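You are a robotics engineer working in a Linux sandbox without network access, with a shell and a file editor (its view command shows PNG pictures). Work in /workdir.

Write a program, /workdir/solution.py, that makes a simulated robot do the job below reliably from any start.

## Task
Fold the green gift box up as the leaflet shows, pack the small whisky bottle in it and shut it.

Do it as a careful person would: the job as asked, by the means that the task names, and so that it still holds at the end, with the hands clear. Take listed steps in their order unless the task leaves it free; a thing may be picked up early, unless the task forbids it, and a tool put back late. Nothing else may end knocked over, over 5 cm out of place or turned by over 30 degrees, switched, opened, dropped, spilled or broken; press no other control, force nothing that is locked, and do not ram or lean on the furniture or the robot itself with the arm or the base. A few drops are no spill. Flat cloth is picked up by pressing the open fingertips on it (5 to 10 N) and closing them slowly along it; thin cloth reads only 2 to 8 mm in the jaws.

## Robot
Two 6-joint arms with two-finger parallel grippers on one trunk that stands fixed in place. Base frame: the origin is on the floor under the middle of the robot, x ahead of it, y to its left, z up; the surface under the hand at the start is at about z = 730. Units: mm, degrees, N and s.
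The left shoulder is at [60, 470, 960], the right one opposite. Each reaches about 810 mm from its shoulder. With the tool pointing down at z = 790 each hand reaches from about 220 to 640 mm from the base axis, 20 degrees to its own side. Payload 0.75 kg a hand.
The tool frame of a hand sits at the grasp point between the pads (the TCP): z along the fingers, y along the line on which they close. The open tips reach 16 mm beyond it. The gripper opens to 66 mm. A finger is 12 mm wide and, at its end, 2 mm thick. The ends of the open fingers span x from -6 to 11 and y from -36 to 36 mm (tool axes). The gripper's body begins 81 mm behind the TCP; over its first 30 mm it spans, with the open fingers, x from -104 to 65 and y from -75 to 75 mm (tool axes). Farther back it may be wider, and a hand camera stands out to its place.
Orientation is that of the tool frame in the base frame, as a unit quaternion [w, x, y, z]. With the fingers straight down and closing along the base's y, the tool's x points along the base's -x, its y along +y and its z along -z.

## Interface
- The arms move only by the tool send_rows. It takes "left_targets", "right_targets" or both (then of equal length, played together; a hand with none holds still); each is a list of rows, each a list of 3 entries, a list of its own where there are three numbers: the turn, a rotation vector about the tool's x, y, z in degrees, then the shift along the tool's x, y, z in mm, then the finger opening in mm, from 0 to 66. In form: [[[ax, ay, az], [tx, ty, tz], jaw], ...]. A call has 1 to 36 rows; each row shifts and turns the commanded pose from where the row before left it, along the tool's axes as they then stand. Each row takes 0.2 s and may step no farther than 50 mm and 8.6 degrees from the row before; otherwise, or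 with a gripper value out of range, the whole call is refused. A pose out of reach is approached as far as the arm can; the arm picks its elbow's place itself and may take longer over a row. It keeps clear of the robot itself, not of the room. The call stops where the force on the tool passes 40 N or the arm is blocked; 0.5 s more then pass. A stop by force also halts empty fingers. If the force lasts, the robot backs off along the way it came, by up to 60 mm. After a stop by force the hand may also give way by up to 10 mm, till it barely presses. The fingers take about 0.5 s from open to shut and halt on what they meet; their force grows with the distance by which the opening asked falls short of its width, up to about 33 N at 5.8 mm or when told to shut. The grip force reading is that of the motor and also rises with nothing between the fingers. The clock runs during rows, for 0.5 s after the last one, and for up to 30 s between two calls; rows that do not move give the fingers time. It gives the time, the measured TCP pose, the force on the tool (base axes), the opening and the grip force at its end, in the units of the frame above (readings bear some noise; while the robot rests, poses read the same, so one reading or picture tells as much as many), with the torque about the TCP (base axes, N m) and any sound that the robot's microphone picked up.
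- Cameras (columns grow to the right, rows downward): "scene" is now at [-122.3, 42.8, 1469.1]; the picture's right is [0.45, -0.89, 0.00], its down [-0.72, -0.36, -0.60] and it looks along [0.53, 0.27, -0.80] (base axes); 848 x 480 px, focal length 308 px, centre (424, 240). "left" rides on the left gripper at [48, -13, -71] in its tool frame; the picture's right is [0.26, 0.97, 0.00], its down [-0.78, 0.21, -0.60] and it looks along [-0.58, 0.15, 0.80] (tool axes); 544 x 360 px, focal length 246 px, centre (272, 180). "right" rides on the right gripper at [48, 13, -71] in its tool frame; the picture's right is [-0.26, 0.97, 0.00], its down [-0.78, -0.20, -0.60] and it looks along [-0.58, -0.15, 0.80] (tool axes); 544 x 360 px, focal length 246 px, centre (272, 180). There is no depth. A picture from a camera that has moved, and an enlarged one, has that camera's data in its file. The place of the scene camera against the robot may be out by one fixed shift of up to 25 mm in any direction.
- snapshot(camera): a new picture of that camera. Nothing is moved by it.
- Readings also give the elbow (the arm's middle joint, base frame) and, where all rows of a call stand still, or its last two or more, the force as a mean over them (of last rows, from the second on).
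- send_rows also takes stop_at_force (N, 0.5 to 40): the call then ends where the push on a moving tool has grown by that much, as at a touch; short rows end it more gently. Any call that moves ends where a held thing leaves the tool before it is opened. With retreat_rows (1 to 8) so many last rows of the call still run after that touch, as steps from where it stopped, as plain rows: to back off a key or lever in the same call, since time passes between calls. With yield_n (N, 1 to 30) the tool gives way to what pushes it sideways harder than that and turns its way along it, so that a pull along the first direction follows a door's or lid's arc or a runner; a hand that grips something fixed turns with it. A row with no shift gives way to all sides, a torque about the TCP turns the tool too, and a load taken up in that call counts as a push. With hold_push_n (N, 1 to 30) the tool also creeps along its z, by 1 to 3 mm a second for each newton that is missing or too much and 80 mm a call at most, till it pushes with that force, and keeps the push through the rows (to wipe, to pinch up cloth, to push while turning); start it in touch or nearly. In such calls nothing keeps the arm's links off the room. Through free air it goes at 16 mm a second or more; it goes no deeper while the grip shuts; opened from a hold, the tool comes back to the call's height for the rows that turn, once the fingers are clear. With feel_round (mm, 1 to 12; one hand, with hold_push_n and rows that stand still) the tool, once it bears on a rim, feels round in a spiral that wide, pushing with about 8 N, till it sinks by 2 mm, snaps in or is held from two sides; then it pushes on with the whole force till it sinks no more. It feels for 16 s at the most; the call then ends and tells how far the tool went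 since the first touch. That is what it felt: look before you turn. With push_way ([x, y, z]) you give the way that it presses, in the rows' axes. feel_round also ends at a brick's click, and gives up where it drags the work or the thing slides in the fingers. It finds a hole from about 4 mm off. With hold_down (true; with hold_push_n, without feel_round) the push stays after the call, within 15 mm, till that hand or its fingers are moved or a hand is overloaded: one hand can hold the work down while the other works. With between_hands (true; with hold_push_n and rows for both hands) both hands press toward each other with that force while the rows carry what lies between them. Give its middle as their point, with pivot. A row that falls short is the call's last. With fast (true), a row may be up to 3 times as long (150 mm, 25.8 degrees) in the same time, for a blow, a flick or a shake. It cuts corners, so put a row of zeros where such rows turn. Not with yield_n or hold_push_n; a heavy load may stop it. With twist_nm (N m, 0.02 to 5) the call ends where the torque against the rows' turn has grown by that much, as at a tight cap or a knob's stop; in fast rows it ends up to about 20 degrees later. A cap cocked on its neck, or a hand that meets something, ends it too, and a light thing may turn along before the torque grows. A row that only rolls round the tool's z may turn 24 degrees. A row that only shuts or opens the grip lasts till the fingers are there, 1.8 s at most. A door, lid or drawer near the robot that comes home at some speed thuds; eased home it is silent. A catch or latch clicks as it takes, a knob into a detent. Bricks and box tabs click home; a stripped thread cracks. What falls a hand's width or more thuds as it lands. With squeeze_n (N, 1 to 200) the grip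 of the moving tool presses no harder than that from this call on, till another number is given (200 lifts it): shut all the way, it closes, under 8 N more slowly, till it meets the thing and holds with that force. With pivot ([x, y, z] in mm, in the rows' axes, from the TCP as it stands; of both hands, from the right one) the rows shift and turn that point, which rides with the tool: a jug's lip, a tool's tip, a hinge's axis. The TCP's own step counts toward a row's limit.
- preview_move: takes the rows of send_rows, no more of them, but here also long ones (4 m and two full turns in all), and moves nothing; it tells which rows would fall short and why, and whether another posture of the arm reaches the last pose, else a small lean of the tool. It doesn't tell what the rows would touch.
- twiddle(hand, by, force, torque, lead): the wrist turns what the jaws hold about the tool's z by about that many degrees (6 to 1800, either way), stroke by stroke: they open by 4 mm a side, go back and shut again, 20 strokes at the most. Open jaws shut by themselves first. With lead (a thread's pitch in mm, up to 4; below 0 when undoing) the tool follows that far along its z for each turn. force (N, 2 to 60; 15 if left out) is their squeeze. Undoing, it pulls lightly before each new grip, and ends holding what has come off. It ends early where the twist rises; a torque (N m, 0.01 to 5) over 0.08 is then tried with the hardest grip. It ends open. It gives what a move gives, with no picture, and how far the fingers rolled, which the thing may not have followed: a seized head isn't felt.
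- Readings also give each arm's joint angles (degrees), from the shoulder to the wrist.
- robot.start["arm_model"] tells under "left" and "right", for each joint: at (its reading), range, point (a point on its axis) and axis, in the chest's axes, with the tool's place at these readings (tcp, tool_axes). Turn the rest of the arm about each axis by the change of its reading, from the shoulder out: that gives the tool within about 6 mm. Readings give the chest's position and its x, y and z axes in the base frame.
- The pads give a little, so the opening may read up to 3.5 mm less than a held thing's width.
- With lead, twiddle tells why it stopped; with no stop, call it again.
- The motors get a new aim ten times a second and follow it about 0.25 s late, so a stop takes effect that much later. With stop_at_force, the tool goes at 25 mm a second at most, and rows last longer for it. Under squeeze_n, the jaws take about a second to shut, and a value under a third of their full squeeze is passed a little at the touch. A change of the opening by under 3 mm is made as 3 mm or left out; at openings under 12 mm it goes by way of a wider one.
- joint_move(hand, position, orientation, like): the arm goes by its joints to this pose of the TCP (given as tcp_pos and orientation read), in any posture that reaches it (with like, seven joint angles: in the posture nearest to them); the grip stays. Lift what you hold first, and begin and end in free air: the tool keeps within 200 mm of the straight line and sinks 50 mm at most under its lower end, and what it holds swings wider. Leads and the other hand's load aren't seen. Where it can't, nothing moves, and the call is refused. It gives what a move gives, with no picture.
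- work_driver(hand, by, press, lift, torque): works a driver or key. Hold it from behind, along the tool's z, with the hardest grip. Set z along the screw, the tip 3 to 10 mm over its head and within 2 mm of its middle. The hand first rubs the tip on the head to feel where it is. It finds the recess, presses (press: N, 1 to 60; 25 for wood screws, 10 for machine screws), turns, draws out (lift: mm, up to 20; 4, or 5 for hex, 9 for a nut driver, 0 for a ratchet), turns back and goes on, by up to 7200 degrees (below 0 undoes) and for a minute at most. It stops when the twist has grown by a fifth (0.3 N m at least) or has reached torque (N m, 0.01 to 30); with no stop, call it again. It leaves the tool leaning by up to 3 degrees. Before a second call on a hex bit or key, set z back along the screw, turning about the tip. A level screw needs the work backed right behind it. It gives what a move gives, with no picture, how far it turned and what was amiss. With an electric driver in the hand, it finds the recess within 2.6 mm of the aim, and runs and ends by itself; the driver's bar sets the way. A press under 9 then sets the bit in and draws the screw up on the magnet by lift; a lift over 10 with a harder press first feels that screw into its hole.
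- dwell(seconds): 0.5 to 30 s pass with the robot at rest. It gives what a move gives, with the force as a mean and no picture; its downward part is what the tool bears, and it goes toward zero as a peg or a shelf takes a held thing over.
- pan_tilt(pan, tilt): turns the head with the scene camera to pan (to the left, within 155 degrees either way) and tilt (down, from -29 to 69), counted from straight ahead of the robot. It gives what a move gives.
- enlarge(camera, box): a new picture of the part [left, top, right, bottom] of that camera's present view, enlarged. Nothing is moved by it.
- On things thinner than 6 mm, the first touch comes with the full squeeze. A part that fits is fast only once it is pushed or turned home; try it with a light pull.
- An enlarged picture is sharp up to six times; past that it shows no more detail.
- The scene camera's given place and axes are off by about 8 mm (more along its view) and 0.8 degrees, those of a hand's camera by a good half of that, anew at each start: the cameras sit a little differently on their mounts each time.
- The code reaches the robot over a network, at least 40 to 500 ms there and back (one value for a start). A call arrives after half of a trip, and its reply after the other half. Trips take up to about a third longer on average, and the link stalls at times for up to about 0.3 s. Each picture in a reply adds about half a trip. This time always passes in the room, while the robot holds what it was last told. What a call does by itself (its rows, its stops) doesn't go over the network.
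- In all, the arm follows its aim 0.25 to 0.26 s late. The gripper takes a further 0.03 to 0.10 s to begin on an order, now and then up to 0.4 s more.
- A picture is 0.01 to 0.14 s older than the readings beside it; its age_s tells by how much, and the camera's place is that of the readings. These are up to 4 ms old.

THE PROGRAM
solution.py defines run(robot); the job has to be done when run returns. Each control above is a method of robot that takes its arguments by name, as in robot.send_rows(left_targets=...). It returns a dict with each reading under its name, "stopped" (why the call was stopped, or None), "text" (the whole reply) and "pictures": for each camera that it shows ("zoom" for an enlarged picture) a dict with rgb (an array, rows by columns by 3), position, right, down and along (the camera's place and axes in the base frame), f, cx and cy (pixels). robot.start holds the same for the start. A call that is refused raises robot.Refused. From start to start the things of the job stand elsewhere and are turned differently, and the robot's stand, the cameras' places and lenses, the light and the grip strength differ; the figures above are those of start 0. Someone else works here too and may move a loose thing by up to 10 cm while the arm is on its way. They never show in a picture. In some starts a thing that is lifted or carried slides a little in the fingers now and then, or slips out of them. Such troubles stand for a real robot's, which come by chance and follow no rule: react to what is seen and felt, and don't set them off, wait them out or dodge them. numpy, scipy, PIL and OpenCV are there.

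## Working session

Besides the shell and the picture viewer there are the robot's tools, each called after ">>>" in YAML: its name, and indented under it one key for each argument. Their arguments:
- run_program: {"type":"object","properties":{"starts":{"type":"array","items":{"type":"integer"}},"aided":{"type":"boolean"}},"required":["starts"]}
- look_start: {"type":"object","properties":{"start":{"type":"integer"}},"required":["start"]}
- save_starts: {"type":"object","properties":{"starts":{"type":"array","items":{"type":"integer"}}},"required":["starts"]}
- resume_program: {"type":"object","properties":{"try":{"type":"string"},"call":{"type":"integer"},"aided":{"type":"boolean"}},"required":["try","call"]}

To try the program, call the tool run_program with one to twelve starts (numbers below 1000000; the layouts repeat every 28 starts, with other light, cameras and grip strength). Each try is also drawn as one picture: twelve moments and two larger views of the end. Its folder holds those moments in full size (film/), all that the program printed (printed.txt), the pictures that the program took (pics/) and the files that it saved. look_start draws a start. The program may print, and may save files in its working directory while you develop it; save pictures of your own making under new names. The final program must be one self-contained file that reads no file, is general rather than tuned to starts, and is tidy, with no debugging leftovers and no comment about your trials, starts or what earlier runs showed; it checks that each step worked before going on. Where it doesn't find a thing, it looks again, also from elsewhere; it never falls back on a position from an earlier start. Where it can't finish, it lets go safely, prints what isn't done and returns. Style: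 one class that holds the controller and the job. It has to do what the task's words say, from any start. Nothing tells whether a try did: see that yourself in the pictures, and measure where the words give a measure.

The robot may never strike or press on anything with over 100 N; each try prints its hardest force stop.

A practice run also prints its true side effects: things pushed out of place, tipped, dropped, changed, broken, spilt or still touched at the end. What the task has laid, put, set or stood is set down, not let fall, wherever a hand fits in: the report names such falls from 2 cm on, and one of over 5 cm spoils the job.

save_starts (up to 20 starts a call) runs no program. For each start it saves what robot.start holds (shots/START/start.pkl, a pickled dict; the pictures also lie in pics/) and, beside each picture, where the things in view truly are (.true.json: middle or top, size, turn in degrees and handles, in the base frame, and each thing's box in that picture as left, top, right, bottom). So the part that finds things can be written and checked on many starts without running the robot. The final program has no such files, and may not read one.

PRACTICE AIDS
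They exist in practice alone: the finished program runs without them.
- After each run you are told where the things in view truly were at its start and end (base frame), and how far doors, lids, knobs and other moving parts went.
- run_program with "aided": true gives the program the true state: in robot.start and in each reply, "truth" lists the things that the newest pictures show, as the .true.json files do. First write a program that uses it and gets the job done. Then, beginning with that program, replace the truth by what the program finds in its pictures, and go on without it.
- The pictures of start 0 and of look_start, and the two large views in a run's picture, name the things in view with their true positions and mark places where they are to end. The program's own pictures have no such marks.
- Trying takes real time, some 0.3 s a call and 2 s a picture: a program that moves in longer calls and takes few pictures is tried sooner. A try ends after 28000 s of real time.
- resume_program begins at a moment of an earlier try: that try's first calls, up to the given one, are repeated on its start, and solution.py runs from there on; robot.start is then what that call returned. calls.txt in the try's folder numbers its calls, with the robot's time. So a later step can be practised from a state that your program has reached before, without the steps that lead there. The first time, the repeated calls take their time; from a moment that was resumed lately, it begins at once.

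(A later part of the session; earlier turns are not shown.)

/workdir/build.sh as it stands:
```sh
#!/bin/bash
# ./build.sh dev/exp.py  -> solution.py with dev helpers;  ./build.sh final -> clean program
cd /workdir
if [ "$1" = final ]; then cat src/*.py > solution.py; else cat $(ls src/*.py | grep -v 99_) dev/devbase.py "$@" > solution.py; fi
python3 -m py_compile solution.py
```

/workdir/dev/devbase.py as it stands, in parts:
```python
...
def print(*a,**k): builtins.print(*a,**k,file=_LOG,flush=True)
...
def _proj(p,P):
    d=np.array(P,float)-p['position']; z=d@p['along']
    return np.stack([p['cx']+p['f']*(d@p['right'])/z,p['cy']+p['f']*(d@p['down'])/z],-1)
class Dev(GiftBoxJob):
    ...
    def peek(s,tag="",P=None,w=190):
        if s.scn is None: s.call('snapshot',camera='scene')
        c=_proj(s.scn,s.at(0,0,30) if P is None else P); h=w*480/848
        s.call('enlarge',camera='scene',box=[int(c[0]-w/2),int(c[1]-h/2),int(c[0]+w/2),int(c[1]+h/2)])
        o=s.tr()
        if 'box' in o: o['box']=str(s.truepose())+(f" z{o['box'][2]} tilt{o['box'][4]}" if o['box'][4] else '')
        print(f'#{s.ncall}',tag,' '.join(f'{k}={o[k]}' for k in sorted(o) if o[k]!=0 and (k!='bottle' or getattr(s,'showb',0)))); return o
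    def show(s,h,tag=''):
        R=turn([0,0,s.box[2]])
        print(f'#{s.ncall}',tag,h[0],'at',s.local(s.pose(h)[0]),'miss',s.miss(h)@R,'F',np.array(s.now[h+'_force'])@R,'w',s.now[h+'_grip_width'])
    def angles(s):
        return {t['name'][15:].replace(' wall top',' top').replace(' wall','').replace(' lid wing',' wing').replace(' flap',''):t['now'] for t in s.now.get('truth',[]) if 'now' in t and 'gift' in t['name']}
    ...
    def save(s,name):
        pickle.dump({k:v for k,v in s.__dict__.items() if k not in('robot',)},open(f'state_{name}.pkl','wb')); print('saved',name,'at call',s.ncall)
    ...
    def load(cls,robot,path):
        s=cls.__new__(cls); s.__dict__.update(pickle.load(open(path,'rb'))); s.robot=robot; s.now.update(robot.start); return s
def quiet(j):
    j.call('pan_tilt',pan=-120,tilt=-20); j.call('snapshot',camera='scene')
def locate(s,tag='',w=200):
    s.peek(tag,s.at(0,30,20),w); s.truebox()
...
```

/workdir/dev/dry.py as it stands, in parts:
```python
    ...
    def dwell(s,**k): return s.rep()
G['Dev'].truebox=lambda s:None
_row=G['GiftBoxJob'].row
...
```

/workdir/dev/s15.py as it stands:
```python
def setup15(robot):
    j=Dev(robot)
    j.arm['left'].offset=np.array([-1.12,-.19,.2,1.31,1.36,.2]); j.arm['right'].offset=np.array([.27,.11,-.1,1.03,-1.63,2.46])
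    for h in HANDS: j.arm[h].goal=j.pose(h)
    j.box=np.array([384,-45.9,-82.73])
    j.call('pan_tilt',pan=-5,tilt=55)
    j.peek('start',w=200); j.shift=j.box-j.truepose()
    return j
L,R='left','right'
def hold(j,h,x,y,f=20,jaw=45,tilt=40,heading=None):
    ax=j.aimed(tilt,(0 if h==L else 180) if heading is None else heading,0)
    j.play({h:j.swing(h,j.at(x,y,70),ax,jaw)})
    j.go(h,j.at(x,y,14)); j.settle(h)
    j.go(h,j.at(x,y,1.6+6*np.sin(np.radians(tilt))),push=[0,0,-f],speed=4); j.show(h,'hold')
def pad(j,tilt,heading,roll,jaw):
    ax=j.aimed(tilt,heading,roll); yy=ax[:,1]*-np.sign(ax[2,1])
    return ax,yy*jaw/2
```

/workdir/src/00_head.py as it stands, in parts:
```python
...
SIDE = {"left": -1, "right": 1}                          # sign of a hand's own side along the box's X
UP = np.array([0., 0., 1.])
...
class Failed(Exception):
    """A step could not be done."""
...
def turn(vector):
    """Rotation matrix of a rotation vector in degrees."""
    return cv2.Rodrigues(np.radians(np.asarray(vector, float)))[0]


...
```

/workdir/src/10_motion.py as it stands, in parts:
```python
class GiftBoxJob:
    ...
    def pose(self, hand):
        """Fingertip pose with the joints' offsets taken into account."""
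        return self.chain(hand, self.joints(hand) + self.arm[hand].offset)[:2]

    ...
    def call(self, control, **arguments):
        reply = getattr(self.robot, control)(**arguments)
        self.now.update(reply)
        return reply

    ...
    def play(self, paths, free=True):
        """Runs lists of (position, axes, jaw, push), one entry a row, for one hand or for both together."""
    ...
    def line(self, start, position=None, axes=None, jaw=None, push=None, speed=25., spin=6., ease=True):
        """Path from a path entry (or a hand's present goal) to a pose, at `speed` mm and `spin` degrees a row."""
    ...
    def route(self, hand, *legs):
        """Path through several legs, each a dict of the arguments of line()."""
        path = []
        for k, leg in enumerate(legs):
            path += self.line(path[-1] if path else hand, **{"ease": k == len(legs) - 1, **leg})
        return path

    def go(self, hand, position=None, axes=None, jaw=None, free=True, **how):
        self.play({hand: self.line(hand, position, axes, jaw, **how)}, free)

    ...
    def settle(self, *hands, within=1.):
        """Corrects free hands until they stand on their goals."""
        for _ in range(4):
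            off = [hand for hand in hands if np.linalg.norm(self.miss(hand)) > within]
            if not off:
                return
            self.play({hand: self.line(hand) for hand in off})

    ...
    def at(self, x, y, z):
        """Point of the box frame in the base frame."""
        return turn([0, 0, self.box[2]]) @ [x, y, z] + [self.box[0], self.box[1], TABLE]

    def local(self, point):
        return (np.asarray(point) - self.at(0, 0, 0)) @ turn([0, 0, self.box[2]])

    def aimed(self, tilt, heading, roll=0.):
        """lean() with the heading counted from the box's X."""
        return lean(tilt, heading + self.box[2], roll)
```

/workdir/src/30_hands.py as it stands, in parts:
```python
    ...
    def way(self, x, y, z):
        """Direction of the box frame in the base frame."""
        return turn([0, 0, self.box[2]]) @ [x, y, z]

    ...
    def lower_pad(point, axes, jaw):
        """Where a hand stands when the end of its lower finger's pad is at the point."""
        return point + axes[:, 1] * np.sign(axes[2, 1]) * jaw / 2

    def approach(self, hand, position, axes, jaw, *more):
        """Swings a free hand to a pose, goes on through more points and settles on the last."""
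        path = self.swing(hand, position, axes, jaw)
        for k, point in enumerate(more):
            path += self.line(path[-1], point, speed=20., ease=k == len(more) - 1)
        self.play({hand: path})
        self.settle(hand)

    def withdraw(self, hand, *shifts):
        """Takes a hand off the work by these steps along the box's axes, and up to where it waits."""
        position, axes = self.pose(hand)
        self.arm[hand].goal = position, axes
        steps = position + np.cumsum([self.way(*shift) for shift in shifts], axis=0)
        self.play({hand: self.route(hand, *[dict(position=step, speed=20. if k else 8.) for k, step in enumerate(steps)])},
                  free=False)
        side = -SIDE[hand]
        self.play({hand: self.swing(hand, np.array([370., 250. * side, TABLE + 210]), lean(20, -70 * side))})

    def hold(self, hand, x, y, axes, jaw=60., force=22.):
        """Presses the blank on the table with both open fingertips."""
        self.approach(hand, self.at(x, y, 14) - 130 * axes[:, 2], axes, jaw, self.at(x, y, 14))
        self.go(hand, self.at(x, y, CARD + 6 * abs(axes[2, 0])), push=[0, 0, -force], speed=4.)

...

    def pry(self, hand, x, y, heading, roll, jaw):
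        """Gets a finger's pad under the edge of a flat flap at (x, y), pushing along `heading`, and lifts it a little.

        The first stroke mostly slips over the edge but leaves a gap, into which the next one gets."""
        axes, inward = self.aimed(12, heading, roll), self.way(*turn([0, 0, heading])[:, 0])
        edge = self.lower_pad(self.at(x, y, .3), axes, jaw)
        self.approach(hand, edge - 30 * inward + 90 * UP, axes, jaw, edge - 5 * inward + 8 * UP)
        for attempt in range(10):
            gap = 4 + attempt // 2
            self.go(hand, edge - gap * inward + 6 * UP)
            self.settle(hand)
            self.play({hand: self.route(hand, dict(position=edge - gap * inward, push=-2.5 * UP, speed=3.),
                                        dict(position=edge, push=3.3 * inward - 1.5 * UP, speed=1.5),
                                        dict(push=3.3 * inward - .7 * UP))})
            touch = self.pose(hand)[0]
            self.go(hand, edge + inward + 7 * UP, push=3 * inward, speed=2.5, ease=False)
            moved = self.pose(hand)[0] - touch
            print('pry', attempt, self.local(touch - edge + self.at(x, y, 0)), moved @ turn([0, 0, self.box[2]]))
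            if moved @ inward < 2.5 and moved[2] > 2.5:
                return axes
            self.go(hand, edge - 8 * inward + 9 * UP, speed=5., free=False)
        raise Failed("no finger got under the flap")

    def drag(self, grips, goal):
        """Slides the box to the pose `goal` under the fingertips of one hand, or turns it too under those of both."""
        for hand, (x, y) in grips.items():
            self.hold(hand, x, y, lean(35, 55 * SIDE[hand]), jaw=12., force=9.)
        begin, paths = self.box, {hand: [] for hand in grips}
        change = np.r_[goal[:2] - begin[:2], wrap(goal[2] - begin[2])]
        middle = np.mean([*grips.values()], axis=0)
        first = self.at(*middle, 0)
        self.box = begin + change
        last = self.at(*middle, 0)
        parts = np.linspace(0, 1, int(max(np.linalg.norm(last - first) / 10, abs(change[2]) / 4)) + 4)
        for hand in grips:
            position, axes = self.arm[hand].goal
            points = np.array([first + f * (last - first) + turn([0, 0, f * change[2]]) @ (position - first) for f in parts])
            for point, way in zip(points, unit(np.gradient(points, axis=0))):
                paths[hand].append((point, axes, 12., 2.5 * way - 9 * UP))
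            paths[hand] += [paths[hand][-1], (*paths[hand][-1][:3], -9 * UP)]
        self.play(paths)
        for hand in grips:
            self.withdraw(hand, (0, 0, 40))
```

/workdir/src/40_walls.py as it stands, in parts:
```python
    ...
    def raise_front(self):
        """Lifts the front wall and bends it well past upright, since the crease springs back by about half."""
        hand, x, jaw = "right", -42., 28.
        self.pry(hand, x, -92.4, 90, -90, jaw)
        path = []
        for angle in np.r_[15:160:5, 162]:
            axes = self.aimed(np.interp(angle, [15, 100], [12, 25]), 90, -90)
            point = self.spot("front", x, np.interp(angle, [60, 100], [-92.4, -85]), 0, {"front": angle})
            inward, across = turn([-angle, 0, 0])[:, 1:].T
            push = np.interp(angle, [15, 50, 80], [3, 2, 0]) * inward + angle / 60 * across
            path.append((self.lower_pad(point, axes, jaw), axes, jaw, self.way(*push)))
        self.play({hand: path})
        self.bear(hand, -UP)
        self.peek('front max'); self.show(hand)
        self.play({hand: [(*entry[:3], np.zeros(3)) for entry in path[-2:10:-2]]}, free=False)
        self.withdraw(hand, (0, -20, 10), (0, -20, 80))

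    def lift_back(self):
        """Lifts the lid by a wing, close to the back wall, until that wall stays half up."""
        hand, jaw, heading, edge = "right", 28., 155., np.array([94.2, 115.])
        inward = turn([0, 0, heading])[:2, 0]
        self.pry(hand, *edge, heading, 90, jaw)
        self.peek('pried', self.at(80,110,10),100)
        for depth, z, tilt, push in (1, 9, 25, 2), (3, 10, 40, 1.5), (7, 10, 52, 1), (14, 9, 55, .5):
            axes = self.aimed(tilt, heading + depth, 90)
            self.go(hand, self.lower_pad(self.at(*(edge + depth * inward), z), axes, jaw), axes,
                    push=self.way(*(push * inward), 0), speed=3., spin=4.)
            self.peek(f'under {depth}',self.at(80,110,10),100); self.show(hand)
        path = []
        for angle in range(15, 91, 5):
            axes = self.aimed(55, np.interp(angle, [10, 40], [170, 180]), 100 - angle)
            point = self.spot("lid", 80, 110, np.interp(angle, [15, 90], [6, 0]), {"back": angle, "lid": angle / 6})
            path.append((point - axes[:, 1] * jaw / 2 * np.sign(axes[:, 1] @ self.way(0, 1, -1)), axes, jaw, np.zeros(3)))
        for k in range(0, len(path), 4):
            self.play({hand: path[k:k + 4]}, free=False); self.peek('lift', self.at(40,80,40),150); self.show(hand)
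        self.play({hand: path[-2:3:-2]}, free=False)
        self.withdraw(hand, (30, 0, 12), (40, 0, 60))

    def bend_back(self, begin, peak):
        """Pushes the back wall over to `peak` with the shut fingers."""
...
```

>>> run_program:
  starts: [15]
  aided: true

```text
start 15: the program ran to its end; ended at 202 s after 117 calls; force stops 0; side effects: gift box left inner is still touched; picture: runs/021_start15/film.png
truly, at the start (base frame, mm): green gift box middle [382.0, -50.0, 731.0], turned -83.0 degrees; small whisky bottle middle [469.0, 257.0, 796.0], turned 32.0 degrees; green gift box inside top [386.0, -50.0, 732.0], turned -83.0 degrees; green gift box front wall middle [311.0, -58.0, 731.0], turned to 0.0 degrees (shut 90.0, open 0.0); green gift box right front ear middle [324.0, -158.0, 731.0], turned to -0.0 degrees (shut 90.0, open 0.0); green gift box right outer wall middle [394.0, -152.0, 731.0], turned to -0.0 degrees (shut 90.0, open 0.0); green gift box right wall top middle [397.0, -175.0, 731.0], turned to 0.0 degrees (shut 90.0, open 0.0); green gift box left inner wall middle [366.0, 97.0, 731.0], turned to 0.0 degrees (shut 90.0, open 0.0); green gift box right inner wall middle [399.0, -197.0, 731.0], turned to 0.0 degrees (shut 90.0, open 0.0); green gift box back wall middle [454.0, -42.0, 731.0], turned to -0.0 degrees (shut 90.0, open 0.0); green gift box left wall top middle [368.0, 74.0, 731.0], turned to 0.0 degrees (shut 90.0, open 0.0); green gift box left front ear middle [301.0, 41.0, 731.0], turned to -0.0 degrees (shut 90.0, open 0.0); green gift box right back ear middle [464.0, -142.0, 731.0], turned to 0.0 degrees (shut 90.0, open 0.0); green gift box left outer wall middle [371.0, 51.0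, 731.0], turned to -0.0 degrees (shut 90.0, open 0.0); end post middle [496.0, 405.0, 753.0], turned 90.0 degrees; green gift box left back ear middle [441.0, 57.0, 731.0], turned to 0.0 degrees (shut 90.0, open 0.0)
truly, at the end (base frame, mm): green gift box middle [378.0, -9.0, 731.0], turned -86.0 degrees; small whisky bottle middle [469.0, 257.0, 796.0], turned 32.0 degrees; green gift box inside top [382.0, -9.0, 732.0], turned -86.0 degrees; green gift box left inner wall middle [368.0, 139.0, 731.0], turned to 0.4 degrees (shut 90.0, open 0.0); green gift box left wall top middle [370.0, 116.0, 731.0], turned to -0.3 degrees (shut 90.0, open 0.0); green gift box left outer wall middle [371.0, 93.0, 731.0], turned to -0.1 degrees (shut 90.0, open 0.0); green gift box left front ear middle [301.0, 86.0, 731.0], turned to 0.0 degrees (shut 90.0, open 0.0); green gift box left back ear middle [442.0, 96.0, 731.0], turned to 0.0 degrees (shut 90.0, open 0.0); green gift box left lid wing middle [517.0, 88.0, 731.0], turned to 0.0 degrees (shut 90.0, open 0.0); green gift box front wall middle [307.0, -14.0, 731.0], turned to 1.3 degrees (shut 90.0, open 0.0); green gift box back wall middle [450.0, -4.0, 731.0], turned to 0.0 degrees (shut 90.0, open 0.0); green gift box lid middle [521.0, 1.0, 731.0], turned to -0.1 degrees (shut 90.0, open 0.0); green gift box right inner wall middle [389.0, -157.0, 731.0], turned to 0.0 degrees (shut 90.0, open 0.0); green gift box right wall top middle [387.0, -134.0, 731.0], turned to 0.1 degrees (shut 90.0, open 0.0); green gift box right outer wall middle [385.0, -111.0, 731.0], turned to 0.0 degrees (shut 90.0, open 0.0); green gift box tuck flap middle [588.0, 6.0, 731.0], turned to 0.0 degrees (shut 90.0, open 0.0)
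truly, parts that move: green gift box front wall turns from 90 (shut) to 0 (open) degrees: 0 at the start, 0 to 1.3 on the way, 1.3 at the end; green gift box right front ear turns from 90 (shut) to 0 (open) degrees: -0 at the start, -0 to -0 on the way, 0 at the end; green gift box right outer wall turns from 90 (shut) to 0 (open) degrees: -0 at the start, -0 to -0 on the way, 0 at the end; green gift box right wall top turns from 90 (shut) to 0 (open) degrees: 0 at the start, 0 to 0.1 on the way, 0.1 at the end; green gift box left inner wall turns from 90 (shut) to 0 (open) degrees: 0 at the start, 0 to 0.6 on the way, 0.4 at the end; green gift box right inner wall turns from 90 (shut) to 0 (open) degrees: 0 at the start, 0 to 0 on the way, 0 at the end; green gift box back wall turns from 90 (shut) to 0 (open) degrees: -0 at the start, -0 to -0 on the way, 0 at the end; green gift box left wall top turns from 90 (shut) to 0 (open) degrees: 0 at the start, -0.3 to 0.4 on the way, -0.3 at the end
```

```bash
cd /workdir && ./ll
```

```text
#3 start box=[382.5 -50.2 -83.6]
#20 P1 box=[379. -16.5 -86.4] tL=0.1
saved p1 at call 20
#27 held F=0.1 box=[379.5 -16.5 -86.3] tL=0.1
pry 0 [ 92.8 114.2 -0.2] [-9.1 -1.3 7.6]
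pry 1 [ 91.8 115.6 -0.1] [-7.7 -0.9 10.6]
pry 2 [ 84.2 113.6 2.6] [-1.5 1.5 10.2]
#55 pried F=0.1 box=[381. -16.4 -85.5] tL=0.1 wR=0.5
#57 under 1 F=0.1 box=[381. -16.4 -85.5] tL=0.1 wR=0.5
#57 r at [ 75.9 120.4 19.9] miss [-5.8 -0.2 5. ] F [-5.7 8.3 -3.6] w 28.2
#59 under 3 F=0.1 box=[381. -16.4 -85.5] tL=0.1 wR=0.5
#59 r at [ 78. 119.6 23.1] miss [-3.6 -0.7 4.1] F [-3.4 6.8 -4.7] w 28.2
#61 under 7 F=0.1 box=[381. -16.4 -85.5] tL=0.1 wR=0.5
#61 r at [ 77. 118.3 22.8] miss [-2.6 -2.3 1.8] F [-0.8 1. 2.9] w 28.2
#63 under 14 F=0.1 box=[381. -16.4 -85.5] tL=0.1 wR=0.5
#63 r at [ 71.9 121.3 22.3] miss [-1.7 -1.1 1.8] F [ 2.4 -5.7 3.3] w 28.2
#65 lift F=0.1 box=[381. -16.5 -85.6] tL=0.1 wR=0.5
#65 r at [ 71. 102.2 39.8] miss [-1.2 2. 2. ] F [-0.9 -0.2 -3.7] w 28.2
#67 lift F=0.1 box=[381.1 -16.6 -85.5] tL=0.1 wR=0.5
#67 r at [73.4 81. 56.2] miss [-0.4 -0.3 2. ] F [-2.5 6.5 -4.3] w 28.2
#69 lift F=0.1 box=[381.2 -16.6 -85.6] tL=0.1 wR=0.5
#69 r at [76.1 58.7 65.7] miss [0.1 0.7 3.2] F [-2. 6.6 -4. ] w 28.2
#71 lift F=0.1 box=[381.2 -16.6 -85.6] tL=0.1 wR=0.5
#71 r at [78.6 33.4 64.3] miss [ 0. -0.1 2.9] F [-2.5 6.7 -4.3] w 28.2
#77 back A box=[377.5 -8.5 -86.1] tL=0.1
saved backA at call 77
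#84 held F=0.1 box=[377.5 -8.9 -86.2] iL=0.1
#90 bend box=[377.5 -8.9 -86.2] iL=0.1 tL=-0.1 wR=0.5
#90 r at [69.4 71.1 50.8] miss [-0.6 -0.4 0.1] F [-2.3 7.9 -4.4] w 0.0
#92 bend F=0.1 box=[377.5 -8.8 -86.2] iL=0.1 tL=-0.1 wR=0.5
#92 r at [69.7 27.1 50.2] miss [-0.3 0.8 2.2] F [-2. 5.8 -4. ] w 0.0
#94 bend F=0.1 box=[377.5 -8.9 -86.2] iL=0.1 tL=-0.1 wR=0.5
#94 r at [70.7 3.7 23.2] miss [0.7 2. 2.4] F [-0.3 2.8 1.5] w 0.0
#98 back B F=0.1 box=[377.5 -9.1 -86.1] iL=0.1 tL=-0.1
saved backB at call 98
pry 0 [-41.4 -92.7 0.2] [0.3 0.4 3. ]
#111 front max F=1.3 box=[378.2 -8.9 -86. ] iL=0.4 lid=-0.1 oL=-0.1 tL=-0.3 tR=0.1
#111 r at [-41.7 -0.2 18.2] miss [0.3 6. 0.2] F [ 5.3 -3.5 1.1] w 28.2
#115 front up F=1.3 box=[378.2 -8.8 -86. ] iL=0.4 lid=-0.1 oL=-0.1 tL=-0.3 tR=0.1
saved front at call 115
```

```bash
cd /workdir && cat dev/e9.py dev/e10.py dev/e11.py; for r in 016 017 018 019; do echo == $r; tail -n 22 runs/${r}_start15/log.txt | tr -s ' ' | cut -c1-170; done
```

```text
def run(robot):
    j=Dev.load(robot,'/workdir/runs/013_start15/state_b.pkl'); at=j.at; L,R='left','right'
    pk=lambda t:j.peek(t,at(90,0,30),200)
    j.go(R,at(180,0,22),j.aimed(45,180,0),jaw=0)
    j.go(R,at(172,0,12)); pk('a')
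    j.go(R,at(150,0,14),speed=5,free=False); pk('b')
    j.go(R,at(130,0,20),j.aimed(55,180,0),speed=5,free=False); pk('c')
    j.go(R,at(110,0,22),j.aimed(62,180,0),speed=5,free=False); pk('c')
    for th in(45,60,75,90,105,120,135):
        for t in range(40,th+1,10):
            a=np.radians(t); j.go(R,at(80.8+30*np.cos(a)+np.sin(a),0,30*np.sin(a)),speed=5,free=False)
        a=np.radians(th); j.go(R,at(80.8+30*np.cos(a)+np.sin(a),0,30*np.sin(a)),speed=5,free=False)
        pk(f'push {th}'); j.show(R)
        j.go(R,at(80.8+30*np.cos(a)+(45 if th<70 else 35),0,25),speed=8,free=False); pk('rel'); j.show(R)
    j.call('dwell',seconds=20); pk('20s')
    j.save('c'); quiet(j)
def run(robot):
    j=setup15(robot); at=j.at
    hold(j,L,0,20,8,jaw=60,tilt=30); j.peek('held',w=200); j.truebox()
    p=j.local(j.arm[L].goal[0]); j.box=np.array([405,0,-90.])
    j.go(L,at(*p),j.aimed(30,0,0),push=[0,0,-8],speed=8,spin=2); j.show(L,'dragged'); j.peek('dragged',w=200)
    j.go(L,j.pose(L)[0]+[0,0,40],free=False); j.peek('up',w=200); j.truebox()
    hold(j,L,12,25,22,jaw=40); j.peek('held',w=200); j.truebox(); j.save('h')
    Rb=turn([0,0,j.box[2]]); X=45; jaw=30
    first=True
    for tilt,f,v in((20,3,3),(20,3,3),(20,5,3),(20,3,8),(30,4,3),(30,4,3),(10,4,4),(10,4,4)):
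        ax,off=pad(j,tilt,90,-90,jaw); lift=1.6*np.sin(np.radians(tilt))
        P=lambda y,z: at(X,y,z+lift)-off
        E=lambda: j.local(j.pose(R)[0]+off)
        pk=lambda t: j.peek(f'{t} {E()}',at(20,-70,0),150)
        if first: j.play({R:j.swing(R,P(-98,60),ax,jaw)}); first=False
        j.go(R,P(-96.5,6),ax); j.settle(R)
        print('==',tilt,f,v)
        j.play({R:j.route(R,dict(position=P(-96,0),push=[0,0,-1.5],speed=3),dict(position=P(-92.4,0),push=Rb@[0,f,-1.0],speed=1.5),dict(push=Rb@[0,f,-.5]))}); pk('pushed')
        j.play({R:j.route(R,dict(position=P(-91.5,7),push=Rb@[0,f,0],speed=v,ease=False))}); o=pk('lifted')
        j.go(R,P(-100,8),speed=5,free=False); pk('off'); j.truebox()
        if o.get('F',0)>4:
            j.play({R:j.route(R,dict(position=P(-100,14)),dict(position=P(-84,14)),dict(position=P(-84,1.6),push=[0,0,-2],speed=4),dict(position=P(-84,14),speed=6),dict(position=P(-100,14)))},free=False); pk('flat')
    quiet(j)
def run(robot):
    j=Dev.load(robot,'/workdir/runs/017_start15/state_h.pkl'); at=j.at
    X=45; jaw=30; first=True
    def F():
        c=_proj(j.scn,at(-20,-40,0)); j.call('enlarge',camera='scene',box=[int(c[0]-80),int(c[1]-45),int(c[0]+80),int(c[1]+45)]); return j.angles().get('front')
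    for tilt,f,v,dn in((20,2,3,1),(20,3,3,1),(15,2,3,1),(15,3,3,1),(10,2,3,1),(10,3,3,1),(15,2.5,1.2,1),(15,2.5,7,1),(15,3,3,3)):
        ax,off=pad(j,tilt,90,-90,jaw); lift=1.6*np.sin(np.radians(tilt)); out=[]
        P=lambda y,z: at(X,y,z+lift)-off
        E=lambda: j.local(j.pose(R)[0]+off)
        if first: j.play({R:j.swing(R,P(-98,60),ax,jaw)}); first=False
        for k in range(6):
            Rb=turn([0,0,j.box[2]])
            j.go(R,P(-96.5,6),ax); j.settle(R)
            j.play({R:j.route(R,dict(position=P(-96,0),push=[0,0,-dn-.5],speed=3),dict(position=P(-92.4,0),push=Rb@[0,f,-dn],speed=1.5),dict(push=Rb@[0,f,-dn/2]))}); y0=E()[1]
            j.play({R:j.route(R,dict(position=P(-91.5,7),push=Rb@[0,f,0],speed=v,ease=False))}); a=F(); out.append(f'{a:.1f}({y0+92.4:.0f},{E()[1]-y0:.0f})')
            j.go(R,P(-100,8),speed=5,free=False)
            if a>3:
                j.play({R:j.route(R,dict(position=P(-100,14)),dict(position=P(-84,14)),dict(position=P(-84,1.6),push=[0,0,-2],speed=4),dict(position=P(-84,14),speed=6),dict(position=P(-100,14)))},free=False)
        j.truebox(); print(tilt,f,v,dn,*out)
    quiet(j)
== 016
== 017
#42 off [ 46.2 -98.9 7.7] box=[393.9 -14.3 -88.1] ebL=0.1 oL=0.1
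== 20 3 8
#48 pushed [ 44.2 -92.9 0.8] box=[393.9 -14.4 -88. ] ebL=0.1 oL=0.1
#50 lifted [ 48.7 -80.3 10. ] F=1.4 box=[394.1 -14.4 -88. ] ebL=0.1 oL=0.1
#52 off [ 43.9 -98.8 9.5] F=1.4 box=[394.1 -14.4 -88. ] ebL=0.1 oL=0.1
== 30 4 3
#55 pushed [ 44.7 -93.1 1.3] F=1.2 box=[394.1 -14.4 -88. ] ebL=0.1 oL=0.1
#57 lifted [ 52.4 -79.5 11. ] F=0.4 box=[394.3 -14.3 -87.9] ebL=0.1 oL=0.1
#59 off [ 44.4 -100.2 10.7] F=0.4 box=[394.3 -14.3 -87.9] ebL=0.1 oL=0.1
== 30 4 3
#63 pushed [ 44.6 -92.7 1.3] F=0.3 box=[394.5 -14.3 -87.8] ebL=0.1 oL=0.1
#65 lifted [ 52.4 -78.2 9.6] box=[394.5 -14.3 -87.8] ebL=0.1 oL=0.1
#67 off [ 45.8 -98.4 8.5] box=[394.6 -14.4 -87.7] ebL=0.1 oL=0.1
== 10 4 4
#73 pushed [ 44.9 -92.8 0.4] box=[394.7 -14.4 -87.7] ebL=0.1 oL=0.1
#75 lifted [ 48.1 -78.8 9.5] F=1.0 box=[394.7 -14.4 -87.7] ebL=0.1 oL=0.1
#77 off [ 45.1 -100.5 7.5] F=1.0 box=[394.7 -14.4 -87.7] ebL=0.1 oL=0.1
== 10 4 4
#80 pushed [ 44.9 -92.7 0.3] F=0.9 box=[394.7 -14.4 -87.7] ebL=0.1 oL=0.1
#82 lifted [ 45.1 -92.7 3.6] F=6.2 box=[394.7 -14.4 -87.7] ebL=0.1 oL=0.1
#84 off [ 44.1 -100.3 8. ] box=[394.8 -14.4 -87.7] ebL=0.1 oL=0.1
#86 flat [ 45.5 -100.1 14.6] box=[394.8 -14.4 -87.7] ebL=0.1 oL=0.1
== 018
20 2 3 1 1.2(-1,7) 0.5(-1,0) 0.4(-2,8) 0.4(-3,10) 0.4(-1,8) 0.5(-0,10)
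20 3 3 1 1.2(-0,15) 0.6(-0,7) 1.2(-1,12) 7.7(-1,0) 0.8(-0,13) 0.3(-1,11)
15 2 3 1 1.1(-1,9) 7.7(-1,0) 0.5(-1,9) 1.0(-1,7) 7.3(-1,0) 0.6(-0,7)
15 3 3 1 5.6(-0,0) 6.4(-0,0) 0.5(-0,12) 7.3(-0,0) 1.1(0,13) 6.7(0,-0)
10 2 3 1 0.7(-1,9) 0.6(-1,9) 0.5(-2,10) 8.4(-1,0) 0.8(-1,8) 8.0(-1,0)
10 3 3 1 7.1(-1,1) 7.5(-1,1) 4.9(-0,-0) 6.0(-1,0) 0.8(-1,4) 7.1(-0,1)
15 2.5 1.2 1 1.0(-1,12) 4.7(-1,0) 5.2(-1,0) 1.2(-1,9) 7.2(-0,1) 1.0(-0,11)
15 2.5 7 1 6.6(-1,0) 0.4(-1,11) 0.4(-1,6) 0.3(-1,1) 0.8(-1,6) 0.6(-1,9)
15 3 3 3 6.6(-1,1) 7.2(-1,0) 1.2(-1,14) 8.1(-0,0) 1.2(-0,13) 7.9(-1,0)
== 019
#167 hold l at [-66.6 0.7 7.3] miss [-1.6 0.7 1.4] F [-11.3 -6. 26. ] w 60.5
#172 in F=0.1 box=[381.4 -46.8 -82.7] ebR=0.1 iR=1.8 oR=80 tR=1.3
#174 out 100 F=0.1 box=[381.4 -46.8 -82.7] ebR=0.1 iR=1.2 oR=69 tR=0.8
#174 r at [100.6 0.2 71.3] miss [ 0.6 0.2 -0.7] F [-5.5 4.8 -2. ] w 0.0
#176 out 120 F=0.1 box=[381.5 -46.7 -82.7] ebR=0.1 iR=0.7 oR=54 tR=0.2
#176 r at [119.8 0.5 62.9] miss [-0.2 0.5 0.9] F [-5.6 5.8 -2.7] w 0.0
#178 out 135 F=0.1 box=[381.6 -46.7 -82.7] ebR=0.1 iR=0.1 oR=37 tR=-0.6
#178 r at [135.1 0.7 46.7] miss [0.1 0.7 1.7] F [-2.1 0.8 1.7] w 0.0
#181 rel F=0.1 box=[381.7 -47.1 -82.6] ebR=0.1 iR=0.1 oR=60 tR=-0.6
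#184 back 45 F=0.1 box=[381.7 -47.2 -82.6] ebR=0.1 iR=0.1 oR=46 tR=-0.6
#184 r at [100.3 0.9 27.3] miss [-0.3 0.9 1.3] F [-4.9 5.9 -2.4] w 0.0
#186 rel F=0.1 box=[381.9 -47.2 -82.7] ebR=0.1 iR=0.1 oR=60 tR=-0.6
#188 back 20 F=0.1 box=[382.1 -47.2 -82.7] ebR=0.1 iR=0.1 oR=19 tR=-0.6
#188 r at [112.1 -0. 13.9] miss [ 1.4 -0. 0.3] F [-0.4 -1.3 2.5] w 0.0
#190 rel F=0.1 box=[382.2 -47.3 -82.6] ebR=0.1 iR=0.1 oR=43 tR=-0.6
#192 back 0 F=0.1 box=[382.3 -47.3 -82.6] ebR=0.1 iR=0.1 oR=0.7 tR=-0.6
#192 r at [114.7 0.9 2.4] miss [-0.1 0.9 0.4] F [-0.5 1.1 3. ] w 0.0
#194 rel F=0.1 box=[382.3 -47.5 -82.5] ebR=0.1 iR=0.1 oR=25 tR=-0.6
```

```bash
cd /workdir && python3 - <<'E'
s=open('src/30_hands.py').read()
s=s.replace('''        position, axes = self.pose(hand)
        self.arm[hand].goal = position, axes
        steps''','''        if self.arm[hand].push[2] < -4:
            self.go(hand, push=-2 * UP)
        position, axes = self.pose(hand)
        self.arm[hand].goal = position, axes
        steps''')
open('src/30_hands.py','w').write(s)
E
cat > dev/e15.py <<'E'
def run(robot):
    j=Dev.load(robot,'/workdir/runs/021_start15/state_p1.pkl'); at=j.at
    j.hold(L,10,-28,j.aimed(45,0,0),30); j.locate('held'); j.save('h')
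    jaw=28; first=True
    def F():
        c=_proj(j.scn,at(40,100,0)); j.call('enlarge',camera='scene',box=[int(c[0]-50),int(c[1]-28),int(c[0]+50),int(c[1]+28)]); a=j.angles(); return a.get('right wing',-9),a.get('back',-9)
    for (x,y,hd),tilt,f in(((94.2,115,152),3,3),((94.2,115,152),8,3),((94.2,115,152),5,4.5),((105.3,146,180),3,3),((105.3,146,180),8,3),((105.3,146,180),5,4.5)):
        out=[]
        for k in range(5):
            ax=j.aimed(tilt,hd,90); inw=j.way(*turn([0,0,hd])[:,0]); e=j.lower_pad(at(x,y,0),ax,jaw)
            if first: j.approach(R,e-30*inw+90*UP,ax,jaw,e-5*inw+8*UP); first=False
            j.go(R,e-5*inw+6*UP,ax); j.settle(R)
            j.play({R:j.route(R,dict(position=e-5*inw,push=-3*UP,speed=3),dict(position=e,push=f*inw-2*UP,speed=1.5),dict(push=f*inw-1*UP))}); p0=j.pose(R)[0]
            j.go(R,e+inw+8*UP,push=f*inw,speed=3,ease=False); a=F(); p1=j.pose(R)[0]
            out.append(f'{a[0]:.1f}/{a[1]:.1f}({(p0-e)@inw:.0f},{p0[2]-e[2]:.1f};{(p1-p0)@inw:.0f},{p1[2]-p0[2]:.0f})')
            j.go(R,e-9*inw+9*UP,speed=5,free=False)
        j.locate(); print(x,tilt,f,*out)
    quiet(j)
E
./build.sh dev/s15.py dev/e15.py && python3 dev/dry.py runs/021_start15/state_p1.pkl
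```

```text
Traceback (most recent call last):
  File "/workdir/dev/dry.py", line 51, in <module>
    m=Mock(); G['run'](m); print('dry ok: calls',m.n,'time',round(m.t))
              ~~~~~~~~^^^
  File "solution.py", line 537, in run
    j.play({R:j.route(R,dict(position=e-5*inw,push=-3*UP,speed=3),dict(position=e,push=f*inw-2*UP,speed=1.5),dict(push=f*inw-1*UP))}); p0=j.pose(R)[0]
    ~~~~~~^^^^^^^^^^^^^^^^^^^^^^^^^^^^^^^^^^^^^^^^^^^^^^^^^^^^^^^^^^^^^^^^^^^^^^^^^^^^^^^^^^^^^^^^^^^^^^^^^^^^^^^^^^^^^^^^^^^^^^^^^^^
  File "solution.py", line 218, in play
    rows[hand] += self.row(hand, *path[k])
                  ~~~~~~~~^^^^^^^^^^^^^^^^
  File "/workdir/dev/dry.py", line 49, in row
    a=s.arm[h]; a.bias=a.bias*0; a.band=a.band*0; return _row(s,h,position,axes,jaw,push*0+1e-9*push)
                                                         ~~~~^^^^^^^^^^^^^^^^^^^^^^^^^^^^^^^^^^^^^^^^
  File "solution.py", line 192, in row
    raise Failed(f"the {hand} hand cannot reach {np.round(position)}")
sol.Failed: the right hand cannot reach [533. -96. 731.]
```

>>> resume_program:
  try: "021_start15"
  call: 20
  aided: true

```text
start 15: the program crashed; ended at 210 s after 127 calls; force stops 0; side effects: gift box is still touched; picture: runs/022_start15/film.png
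truly, at the start (base frame, mm): green gift box middle [382.0, -50.0, 731.0], turned -83.0 degrees; small whisky bottle middle [469.0, 257.0, 796.0], turned 32.0 degrees; green gift box inside top [386.0, -50.0, 732.0], turned -83.0 degrees; green gift box front wall middle [311.0, -58.0, 731.0], turned to 0.0 degrees (shut 90.0, open 0.0); green gift box right front ear middle [324.0, -158.0, 731.0], turned to -0.0 degrees (shut 90.0, open 0.0); green gift box right outer wall middle [394.0, -152.0, 731.0], turned to -0.0 degrees (shut 90.0, open 0.0); green gift box right wall top middle [397.0, -175.0, 731.0], turned to 0.0 degrees (shut 90.0, open 0.0); green gift box left inner wall middle [366.0, 97.0, 731.0], turned to 0.0 degrees (shut 90.0, open 0.0); green gift box right inner wall middle [399.0, -197.0, 731.0], turned to 0.0 degrees (shut 90.0, open 0.0); green gift box back wall middle [454.0, -42.0, 731.0], turned to -0.0 degrees (shut 90.0, open 0.0); green gift box left wall top middle [368.0, 74.0, 731.0], turned to 0.0 degrees (shut 90.0, open 0.0); green gift box left front ear middle [301.0, 41.0, 731.0], turned to -0.0 degrees (shut 90.0, open 0.0); green gift box right back ear middle [464.0, -142.0, 731.0], turned to 0.0 degrees (shut 90.0, open 0.0); green gift box left outer wall middle [371.0, 51.0, 731.0], turned to -0.0 degrees (shut 90.0, open 0.0); end post middle [496.0, 405.0, 753.0], turned 90.0 degrees; green gift box left back ear middle [441.0, 57.0, 731.0], turned to 0.0 degrees (shut 90.0, open 0.0)
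truly, at the end (base frame, mm): green gift box middle [385.0, -10.0, 731.0], turned -80.0 degrees; small whisky bottle middle [469.0, 257.0, 796.0], turned 32.0 degrees; green gift box inside top [389.0, -9.0, 732.0], turned -80.0 degrees; green gift box right lid wing middle [544.0, -72.0, 731.0], turned to 0.6 degrees (shut 90.0, open 0.0); green gift box front wall middle [315.0, -22.0, 731.0], turned to 0.1 degrees (shut 90.0, open 0.0); green gift box right back ear middle [472.0, -97.0, 731.0], turned to 0.0 degrees (shut 90.0, open 0.0); green gift box back wall middle [457.0, 2.0, 731.0], turned to -0.0 degrees (shut 90.0, open 0.0); green gift box left outer wall middle [368.0, 91.0, 731.0], turned to 0.2 degrees (shut 90.0, open 0.0); green gift box left front ear middle [299.0, 77.0, 731.0], turned to 0.0 degrees (shut 90.0, open 0.0); green gift box lid middle [526.0, 14.0, 731.0], turned to 0.1 degrees (shut 90.0, open 0.0); green gift box right outer wall middle [403.0, -110.0, 731.0], turned to 0.0 degrees (shut 90.0, open 0.0); green gift box right front ear middle [333.0, -120.0, 731.0], turned to 0.0 degrees (shut 90.0, open 0.0); green gift box right wall top middle [407.0, -133.0, 731.0], turned to 0.0 degrees (shut 90.0, open 0.0); green gift box right inner wall middle [410.0, -156.0, 731.0], turned to 0.0 degrees (shut 90.0, open 0.0); green gift box left wall top middle [364.0, 114.0, 731.0], turned to 0.1 degrees (shut 90.0, open 0.0); green gift box left back ear middle [438.0, 100.0, 731.0], turned to 0.0 degrees (shut 90.0, open 0.0)
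truly, parts that move: green gift box front wall turns from 90 (shut) to 0 (open) degrees: 0 at the start, 0 to 0.1 on the way, 0.1 at the end; green gift box right front ear turns from 90 (shut) to 0 (open) degrees: -0 at the start, -0 to -0 on the way, 0 at the end; green gift box right outer wall turns from 90 (shut) to 0 (open) degrees: -0 at the start, -0 to -0 on the way, 0 at the end; green gift box right wall top turns from 90 (shut) to 0 (open) degrees: 0 at the start, 0 to 0 on the way, 0 at the end; green gift box left inner wall turns from 90 (shut) to 0 (open) degrees: 0 at the start, 0 to 0 on the way, 0 at the end; green gift box right inner wall turns from 90 (shut) to 0 (open) degrees: 0 at the start, 0 to 0 on the way, 0 at the end; green gift box back wall turns from 90 (shut) to 0 (open) degrees: -0 at the start, -0 to 5.2 on the way, -0 at the end; green gift box left wall top turns from 90 (shut) to 0 (open) degrees: 0 at the start, 0 to 0.1 on the way, 0.1 at the end
Traceback (most recent call last):
  File "solution.py", line 536, in run
    j.go(R,e-5*inw+6*UP,ax); j.settle(R)
    ~~~~^^^^^^^^^^^^^^^^^^^
  File "solution.py", line 276, in go
    self.play({hand: self.line(hand, position, axes, jaw, **how)}, free)
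    ~~~~~~~~~^^^^^^^^^^^^^^^^^^^^^^^^^^^^^^^^^^^^^^^^^^^^^^^^^^^^^^^^^^^
  File "solution.py", line 218, in play
    rows[hand] += self.row(hand, *path[k])
                  ~~~~~~~~^^^^^^^^^^^^^^^^
  File "solution.py", line 192, in row
    raise Failed(f"the {hand} hand cannot reach {np.round(position)}")
<run_path>.Failed: the right hand cannot reach [530. -78. 738.]
```

```bash
cd /workdir && ./ll
```

```text
#27 held F=0.1 box=[379.3 -16.5 -86.3] tL=0.1
saved h at call 27
#71 F=0.1 box=[381.4 -15.5 -84.9] lid=0.1 tL=0.1 wR=1.2
94.2 3 3 1.1/-0.0(0,-0.1;8,12) 1.0/-0.0(2,-0.1;6,10) 1.3/-0.0(3,-0.2;6,12) 1.3/-0.0(4,-0.2;7,12) 1.2/-0.0(5,-0.2;6,11)
#109 F=0.1 box=[383.1 -13.6 -83.3] lid=0.1 oL=0.1 tL=0.1 wR=1.1
94.2 8 3 1.2/-0.0(3,-0.4;9,13) 1.1/-0.0(4,-0.0;5,13) 1.0/0.1(5,-0.1;1,7) 0.9/-0.0(5,-0.2;6,13) 1.1/-0.0(6,-0.1;5,13)
#147 F=0.1 box=[385.5 -9.8 -80.3] lid=0.1 oL=0.2 tL=0.1 wR=0.6
94.2 5 4.5 5.5/5.1(3,-0.1;2,6) 1.2/-0.0(6,-0.4;9,15) 1.4/-0.0(8,-0.2;7,15) 1.1/-0.0(10,0.7;7,16) 5.0/5.2(10,-0.1;1,6)
```

```bash
cd /workdir
python3 - <<'E'
s=open('src/30_hands.py').read()
a=s.index("    def pry("); b=s.index("    def drag(")
s=s[:a]+'''    def pry(self, hand, x, y, heading, roll, jaw):
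        """Gets a finger's pad under the edge of a flat flap at (x, y), pushing along `heading`, and lifts it a little.

        The first stroke mostly slips over the edge but leaves a gap, into which the next one gets."""
        axes, inward = self.aimed(9, heading, roll), self.way(*turn([0, 0, heading])[:, 0])
        edge = self.lower_pad(self.at(x, y, 0), axes, jaw)
        self.approach(hand, edge - 5 * inward + 90 * UP, axes, jaw, edge - 5 * inward + 8 * UP)
        for attempt in range(12):
            self.go(hand, edge - 5 * inward + 6 * UP)
            self.settle(hand)
            self.play({hand: self.route(hand, dict(position=edge - 5 * inward, push=-3 * UP, speed=3.),
                                        dict(position=edge, push=3.3 * inward - 2 * UP, speed=1.5),
                                        dict(push=3.3 * inward - UP))})
            touch = self.pose(hand)[0]
            self.go(hand, edge + 2 * inward + 13 * UP, push=2.5 * inward, speed=3., ease=False)
            moved = self.pose(hand)[0] - touch
            print('pry', attempt, self.local(touch - edge + self.at(x, y, 0)), moved @ turn([0, 0, self.box[2]]))
            if self.peek('pried', self.at(0, -60, 0), 120).get('F', 0) > 6:
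                return axes
            self.go(hand, edge - 9 * inward + 12 * UP, speed=5., free=False)
        raise Failed("no finger got under the flap")

    def pinch_front(self, hand):
        """Takes the upright front wall between the fingers, with their tips on the table."""
        x, axes = 32 * SIDE[hand], self.aimed(22, 90 + 90 * SIDE[hand])
        self.approach(hand, self.at(x, -51, 8) - 110 * axes[:, 2], axes, 32., self.at(x, -51, 8) - 50 * axes[:, 2], self.at(x, -51, 8))
        self.play({hand: self.line(hand, jaw=0.) * 3})

'''+s[b:]
s=s.replace("paths[hand].append((point, axes, 12., 2.5 * way - 9 * UP))","paths[hand].append((point, axes, 12., 4 * way - 9 * UP))")
open('src/30_hands.py','w').write(s)
s=open('src/40_walls.py').read()
s=s.replace('hand, x, jaw = "right", -42., 28.','hand, x, jaw = "right", 42., 28.').replace("np.r_[15:160:5, 162]","np.r_[20:160:5, 162]").replace("[15, 100], [12, 25]","[15, 100], [9, 25]")
a=s.index("    def lift_back("); b=s.index("        path = []\n        for angle in range(15, 91, 5)")
s=s[:a]+'''    def lift_back(self):
        """Lifts the lid by a wing, close to the back wall, until that wall stays half up."""
        hand, jaw = "right", 34.
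        axes = self.aimed(52, 170, 90)
        self.pinch_front("left"); self.peek('pinched'); self.show('left')
        down = self.arm["left"].goal[0]
        for h in 20, 40, 60:
            self.go("left", down + h * UP, speed=6.); self.peek(f'lift {h}'); self.show('left')
        self.save('lifted')
        start, under = (self.lower_pad(self.at(x, 110, 3), axes, jaw) for x in (112, 78))
        self.approach(hand, start + self.way(30, 0, 100), axes, jaw, start + 10 * UP, start)
        self.peek('ready', self.at(80,110,10),100)
        self.go(hand, under, speed=5., free=False); self.peek('under', self.at(80,110,10),100); self.show(hand)
        self.go("left", down, speed=6.)
        self.play({"left": self.line("left", jaw=30.) * 3})
        self.withdraw("left", (-15, 0, 40), (-15, 0, 40)); self.locate('let go')
        self.hold("left", -147, 0, self.aimed(45, 0)); self.locate('held')
'''+s[b:]
open('src/40_walls.py','w').write(s)
E
cat > dev/e16.py <<'E'
def run(robot):
    j=Dev.load(robot,'/workdir/runs/021_start15/state_p1.pkl'); at=j.at
    j.hold(L,-20,26,j.aimed(45,0,0),34); j.locate('held')
    j.raise_front(); j.withdraw(L,(0,0,40)); j.locate('front up'); j.save('front')
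    j.lift_back(); j.locate('back A'); j.save('backA')
    j.bend_back(max(j.angles().get('back',0),40),158); j.locate('back B'); j.save('backB')
    quiet(j)
E
sed -i "s/^G\['Dev'\].truebox=lambda s:None/G['Dev'].truebox=lambda s:None\n_pk=G['Dev'].peek\nG['Dev'].peek=lambda s,*a,**k:{**_pk(s,*a,**k),'F':90}/" dev/dry.py
./build.sh dev/s15.py dev/e16.py && python3 dev/dry.py runs/021_start15/state_p1.pkl
```

```text
dry ok: calls 62 time 99
```

>>> resume_program:
  try: "021_start15"
  call: 20
  aided: true

```text
start 15: the program crashed; ended at 175 s after 92 calls; force stops 0; side effects: gift box is still touched; picture: runs/023_start15/film.png
truly, at the start (base frame, mm): green gift box middle [382.0, -50.0, 731.0], turned -83.0 degrees; small whisky bottle middle [469.0, 257.0, 796.0], turned 32.0 degrees; green gift box inside top [386.0, -50.0, 732.0], turned -83.0 degrees; green gift box front wall middle [311.0, -58.0, 731.0], turned to 0.0 degrees (shut 90.0, open 0.0); green gift box right front ear middle [324.0, -158.0, 731.0], turned to -0.0 degrees (shut 90.0, open 0.0); green gift box right outer wall middle [394.0, -152.0, 731.0], turned to -0.0 degrees (shut 90.0, open 0.0); green gift box right wall top middle [397.0, -175.0, 731.0], turned to 0.0 degrees (shut 90.0, open 0.0); green gift box left inner wall middle [366.0, 97.0, 731.0], turned to 0.0 degrees (shut 90.0, open 0.0); green gift box right inner wall middle [399.0, -197.0, 731.0], turned to 0.0 degrees (shut 90.0, open 0.0); green gift box back wall middle [454.0, -42.0, 731.0], turned to -0.0 degrees (shut 90.0, open 0.0); green gift box left wall top middle [368.0, 74.0, 731.0], turned to 0.0 degrees (shut 90.0, open 0.0); green gift box left front ear middle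 [301.0, 41.0, 731.0], turned to -0.0 degrees (shut 90.0, open 0.0); green gift box right back ear middle [464.0, -142.0, 731.0], turned to 0.0 degrees (shut 90.0, open 0.0); green gift box left outer wall middle [371.0, 51.0, 731.0], turned to -0.0 degrees (shut 90.0, open 0.0); end post middle [496.0, 405.0, 753.0], turned 90.0 degrees; green gift box left back ear middle [441.0, 57.0, 731.0], turned to 0.0 degrees (shut 90.0, open 0.0)
truly, at the end (base frame, mm): green gift box middle [383.0, -17.0, 731.0], turned -84.0 degrees; small whisky bottle middle [469.0, 257.0, 796.0], turned 32.0 degrees; green gift box front wall middle [312.0, -24.0, 731.0], turned to 0.2 degrees (shut 90.0, open 0.0); green gift box back wall middle [455.0, -10.0, 731.0], turned to 0.0 degrees (shut 90.0, open 0.0); green gift box right front ear middle [323.0, -123.0, 731.0], turned to 0.0 degrees (shut 90.0, open 0.0); green gift box left outer wall middle [373.0, 85.0, 731.0], turned to 0.1 degrees (shut 90.0, open 0.0); green gift box left back ear middle [444.0, 90.0, 731.0], turned to 0.1 degrees (shut 90.0, open 0.0); green gift box left wall top middle [371.0, 108.0, 731.0], turned to 0.1 degrees (shut 90.0, open 0.0); green gift box right outer wall middle [393.0, -118.0, 731.0], turned to 0.0 degrees (shut 90.0, open 0.0); green gift box left front ear middle [304.0, 76.0, 731.0], turned to 0.0 degrees (shut 90.0, open 0.0); green gift box left inner wall middle [369.0, 131.0, 731.0], turned to -0.0 degrees (shut 90.0, open 0.0); green gift box lid middle [526.0, -3.0, 731.0], turned to -0.0 degrees (shut 90.0, open 0.0); green gift box right wall top middle [395.0, -141.0, 731.0], turned to 0.0 degrees (shut 90.0, open 0.0); green gift box left lid wing middle [520.0, 84.0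, 731.0], turned to 0.0 degrees (shut 90.0, open 0.0); green gift box right back ear middle [463.0, -109.0, 731.0], turned to 0.1 degrees (shut 90.0, open 0.0); green gift box right inner wall middle [398.0, -164.0, 731.0], turned to 0.0 degrees (shut 90.0, open 0.0)
truly, parts that move: green gift box front wall turns from 90 (shut) to 0 (open) degrees: 0 at the start, 0 to 3.8 on the way, 0.2 at the end; green gift box right front ear turns from 90 (shut) to 0 (open) degrees: -0 at the start, -0 to -0 on the way, 0 at the end; green gift box right outer wall turns from 90 (shut) to 0 (open) degrees: -0 at the start, -0 to 0.1 on the way, 0 at the end; green gift box right wall top turns from 90 (shut) to 0 (open) degrees: 0 at the start, 0 to 0 on the way, 0 at the end; green gift box left inner wall turns from 90 (shut) to 0 (open) degrees: 0 at the start, 0 to 0 on the way, -0 at the end; green gift box right inner wall turns from 90 (shut) to 0 (open) degrees: 0 at the start, 0 to 0 on the way, 0 at the end; green gift box back wall turns from 90 (shut) to 0 (open) degrees: -0 at the start, -0 to -0 on the way, 0 at the end; green gift box left wall top turns from 90 (shut) to 0 (open) degrees: 0 at the start, 0 to 0.1 on the way, 0.1 at the end
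Traceback (most recent call last):
  File "solution.py", line 539, in run
    j.raise_front(); j.withdraw(L,(0,0,40)); j.locate('front up'); j.save('front')
    ~~~~~~~~~~~~~^^
  File "solution.py", line 406, in raise_front
    self.pry(hand, x, -92.4, 90, -90, jaw)
    ~~~~~~~~^^^^^^^^^^^^^^^^^^^^^^^^^^^^^^
  File "solution.py", line 372, in pry
    raise Failed("no finger got under the flap")
<run_path>.Failed: no finger got under the flap
```

```bash
cd /workdir && ./ll
```

```text
#27 held F=0.1 box=[379.1 -16.4 -86.3] oR=0.1 tL=0.1
pry 0 [ 41.5 -92.4 0.3] [ 2.7 10.9 14.6]
#39 pried F=0.2 box=[379.7 -16.4 -86.2] oR=0.1 tL=0.1
pry 1 [ 43.3 -91.9 0.4] [ 2.4 11. 13.6]
#46 pried F=0.8 box=[380.1 -16.5 -86. ] oR=0.1 tL=0.1
pry 2 [ 43.8 -90.8 0.3] [ 2.3 9.6 14.9]
#51 pried box=[381. -16.5 -85.6] ebL=0.1 oL=0.1 tL=0.1
pry 3 [ 43.4 -90.3 0.4] [ 3.1 9.2 12.8]
#56 pried F=0.6 box=[381.1 -16.4 -85.5] ebL=0.1 oL=0.1 tL=0.1
pry 4 [ 41.9 -90.4 0.4] [ 4.1 9.6 12.9]
#62 pried F=0.7 box=[381.2 -16.5 -85.5] ebL=0.1 oL=0.1 tL=0.1
pry 5 [ 43.8 -89.6 0.4] [-0. 1.1 10.5]
#69 pried box=[381.7 -16.5 -85.3] ebL=0.1 oL=0.1 tL=0.1
pry 6 [ 42.8 -89.2 0.4] [ 3.1 9.4 14.2]
#78 pried F=0.9 box=[382.2 -16.6 -85. ] ebL=0.1 oL=0.1 tL=0.1
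pry 7 [ 45.7 -88.2 0.6] [ 0.3 6.6 13. ]
#86 pried F=0.8 box=[383. -16.6 -84.6] ebL=0.1 oL=0.1 oR=0.1 tL=0.1
pry 8 [ 43.2 -88. 0.5] [ 1.1 6.3 13.7]
#92 pried box=[383. -16.7 -84.6] ebL=0.1 oL=0.1 tL=0.1
pry 9 [ 43. -87.8 0.4] [ 1.4 6.3 14. ]
#99 pried F=0.9 box=[383. -16.7 -84.6] ebL=0.1 oL=0.1 tL=0.1
pry 10 [ 42.1 -87.6 0.4] [ 1.7 7.1 14.9]
#105 pried box=[383.3 -16.8 -84.5] ebL=0.1 oL=0.1 tL=0.1
pry 11 [ 42.6 -88.2 0.1] [ 3.6 8.9 13.6]
#111 pried F=0.2 box=[383.4 -16.8 -84.5] ebL=0.1 oL=0.1 tL=0.1
```

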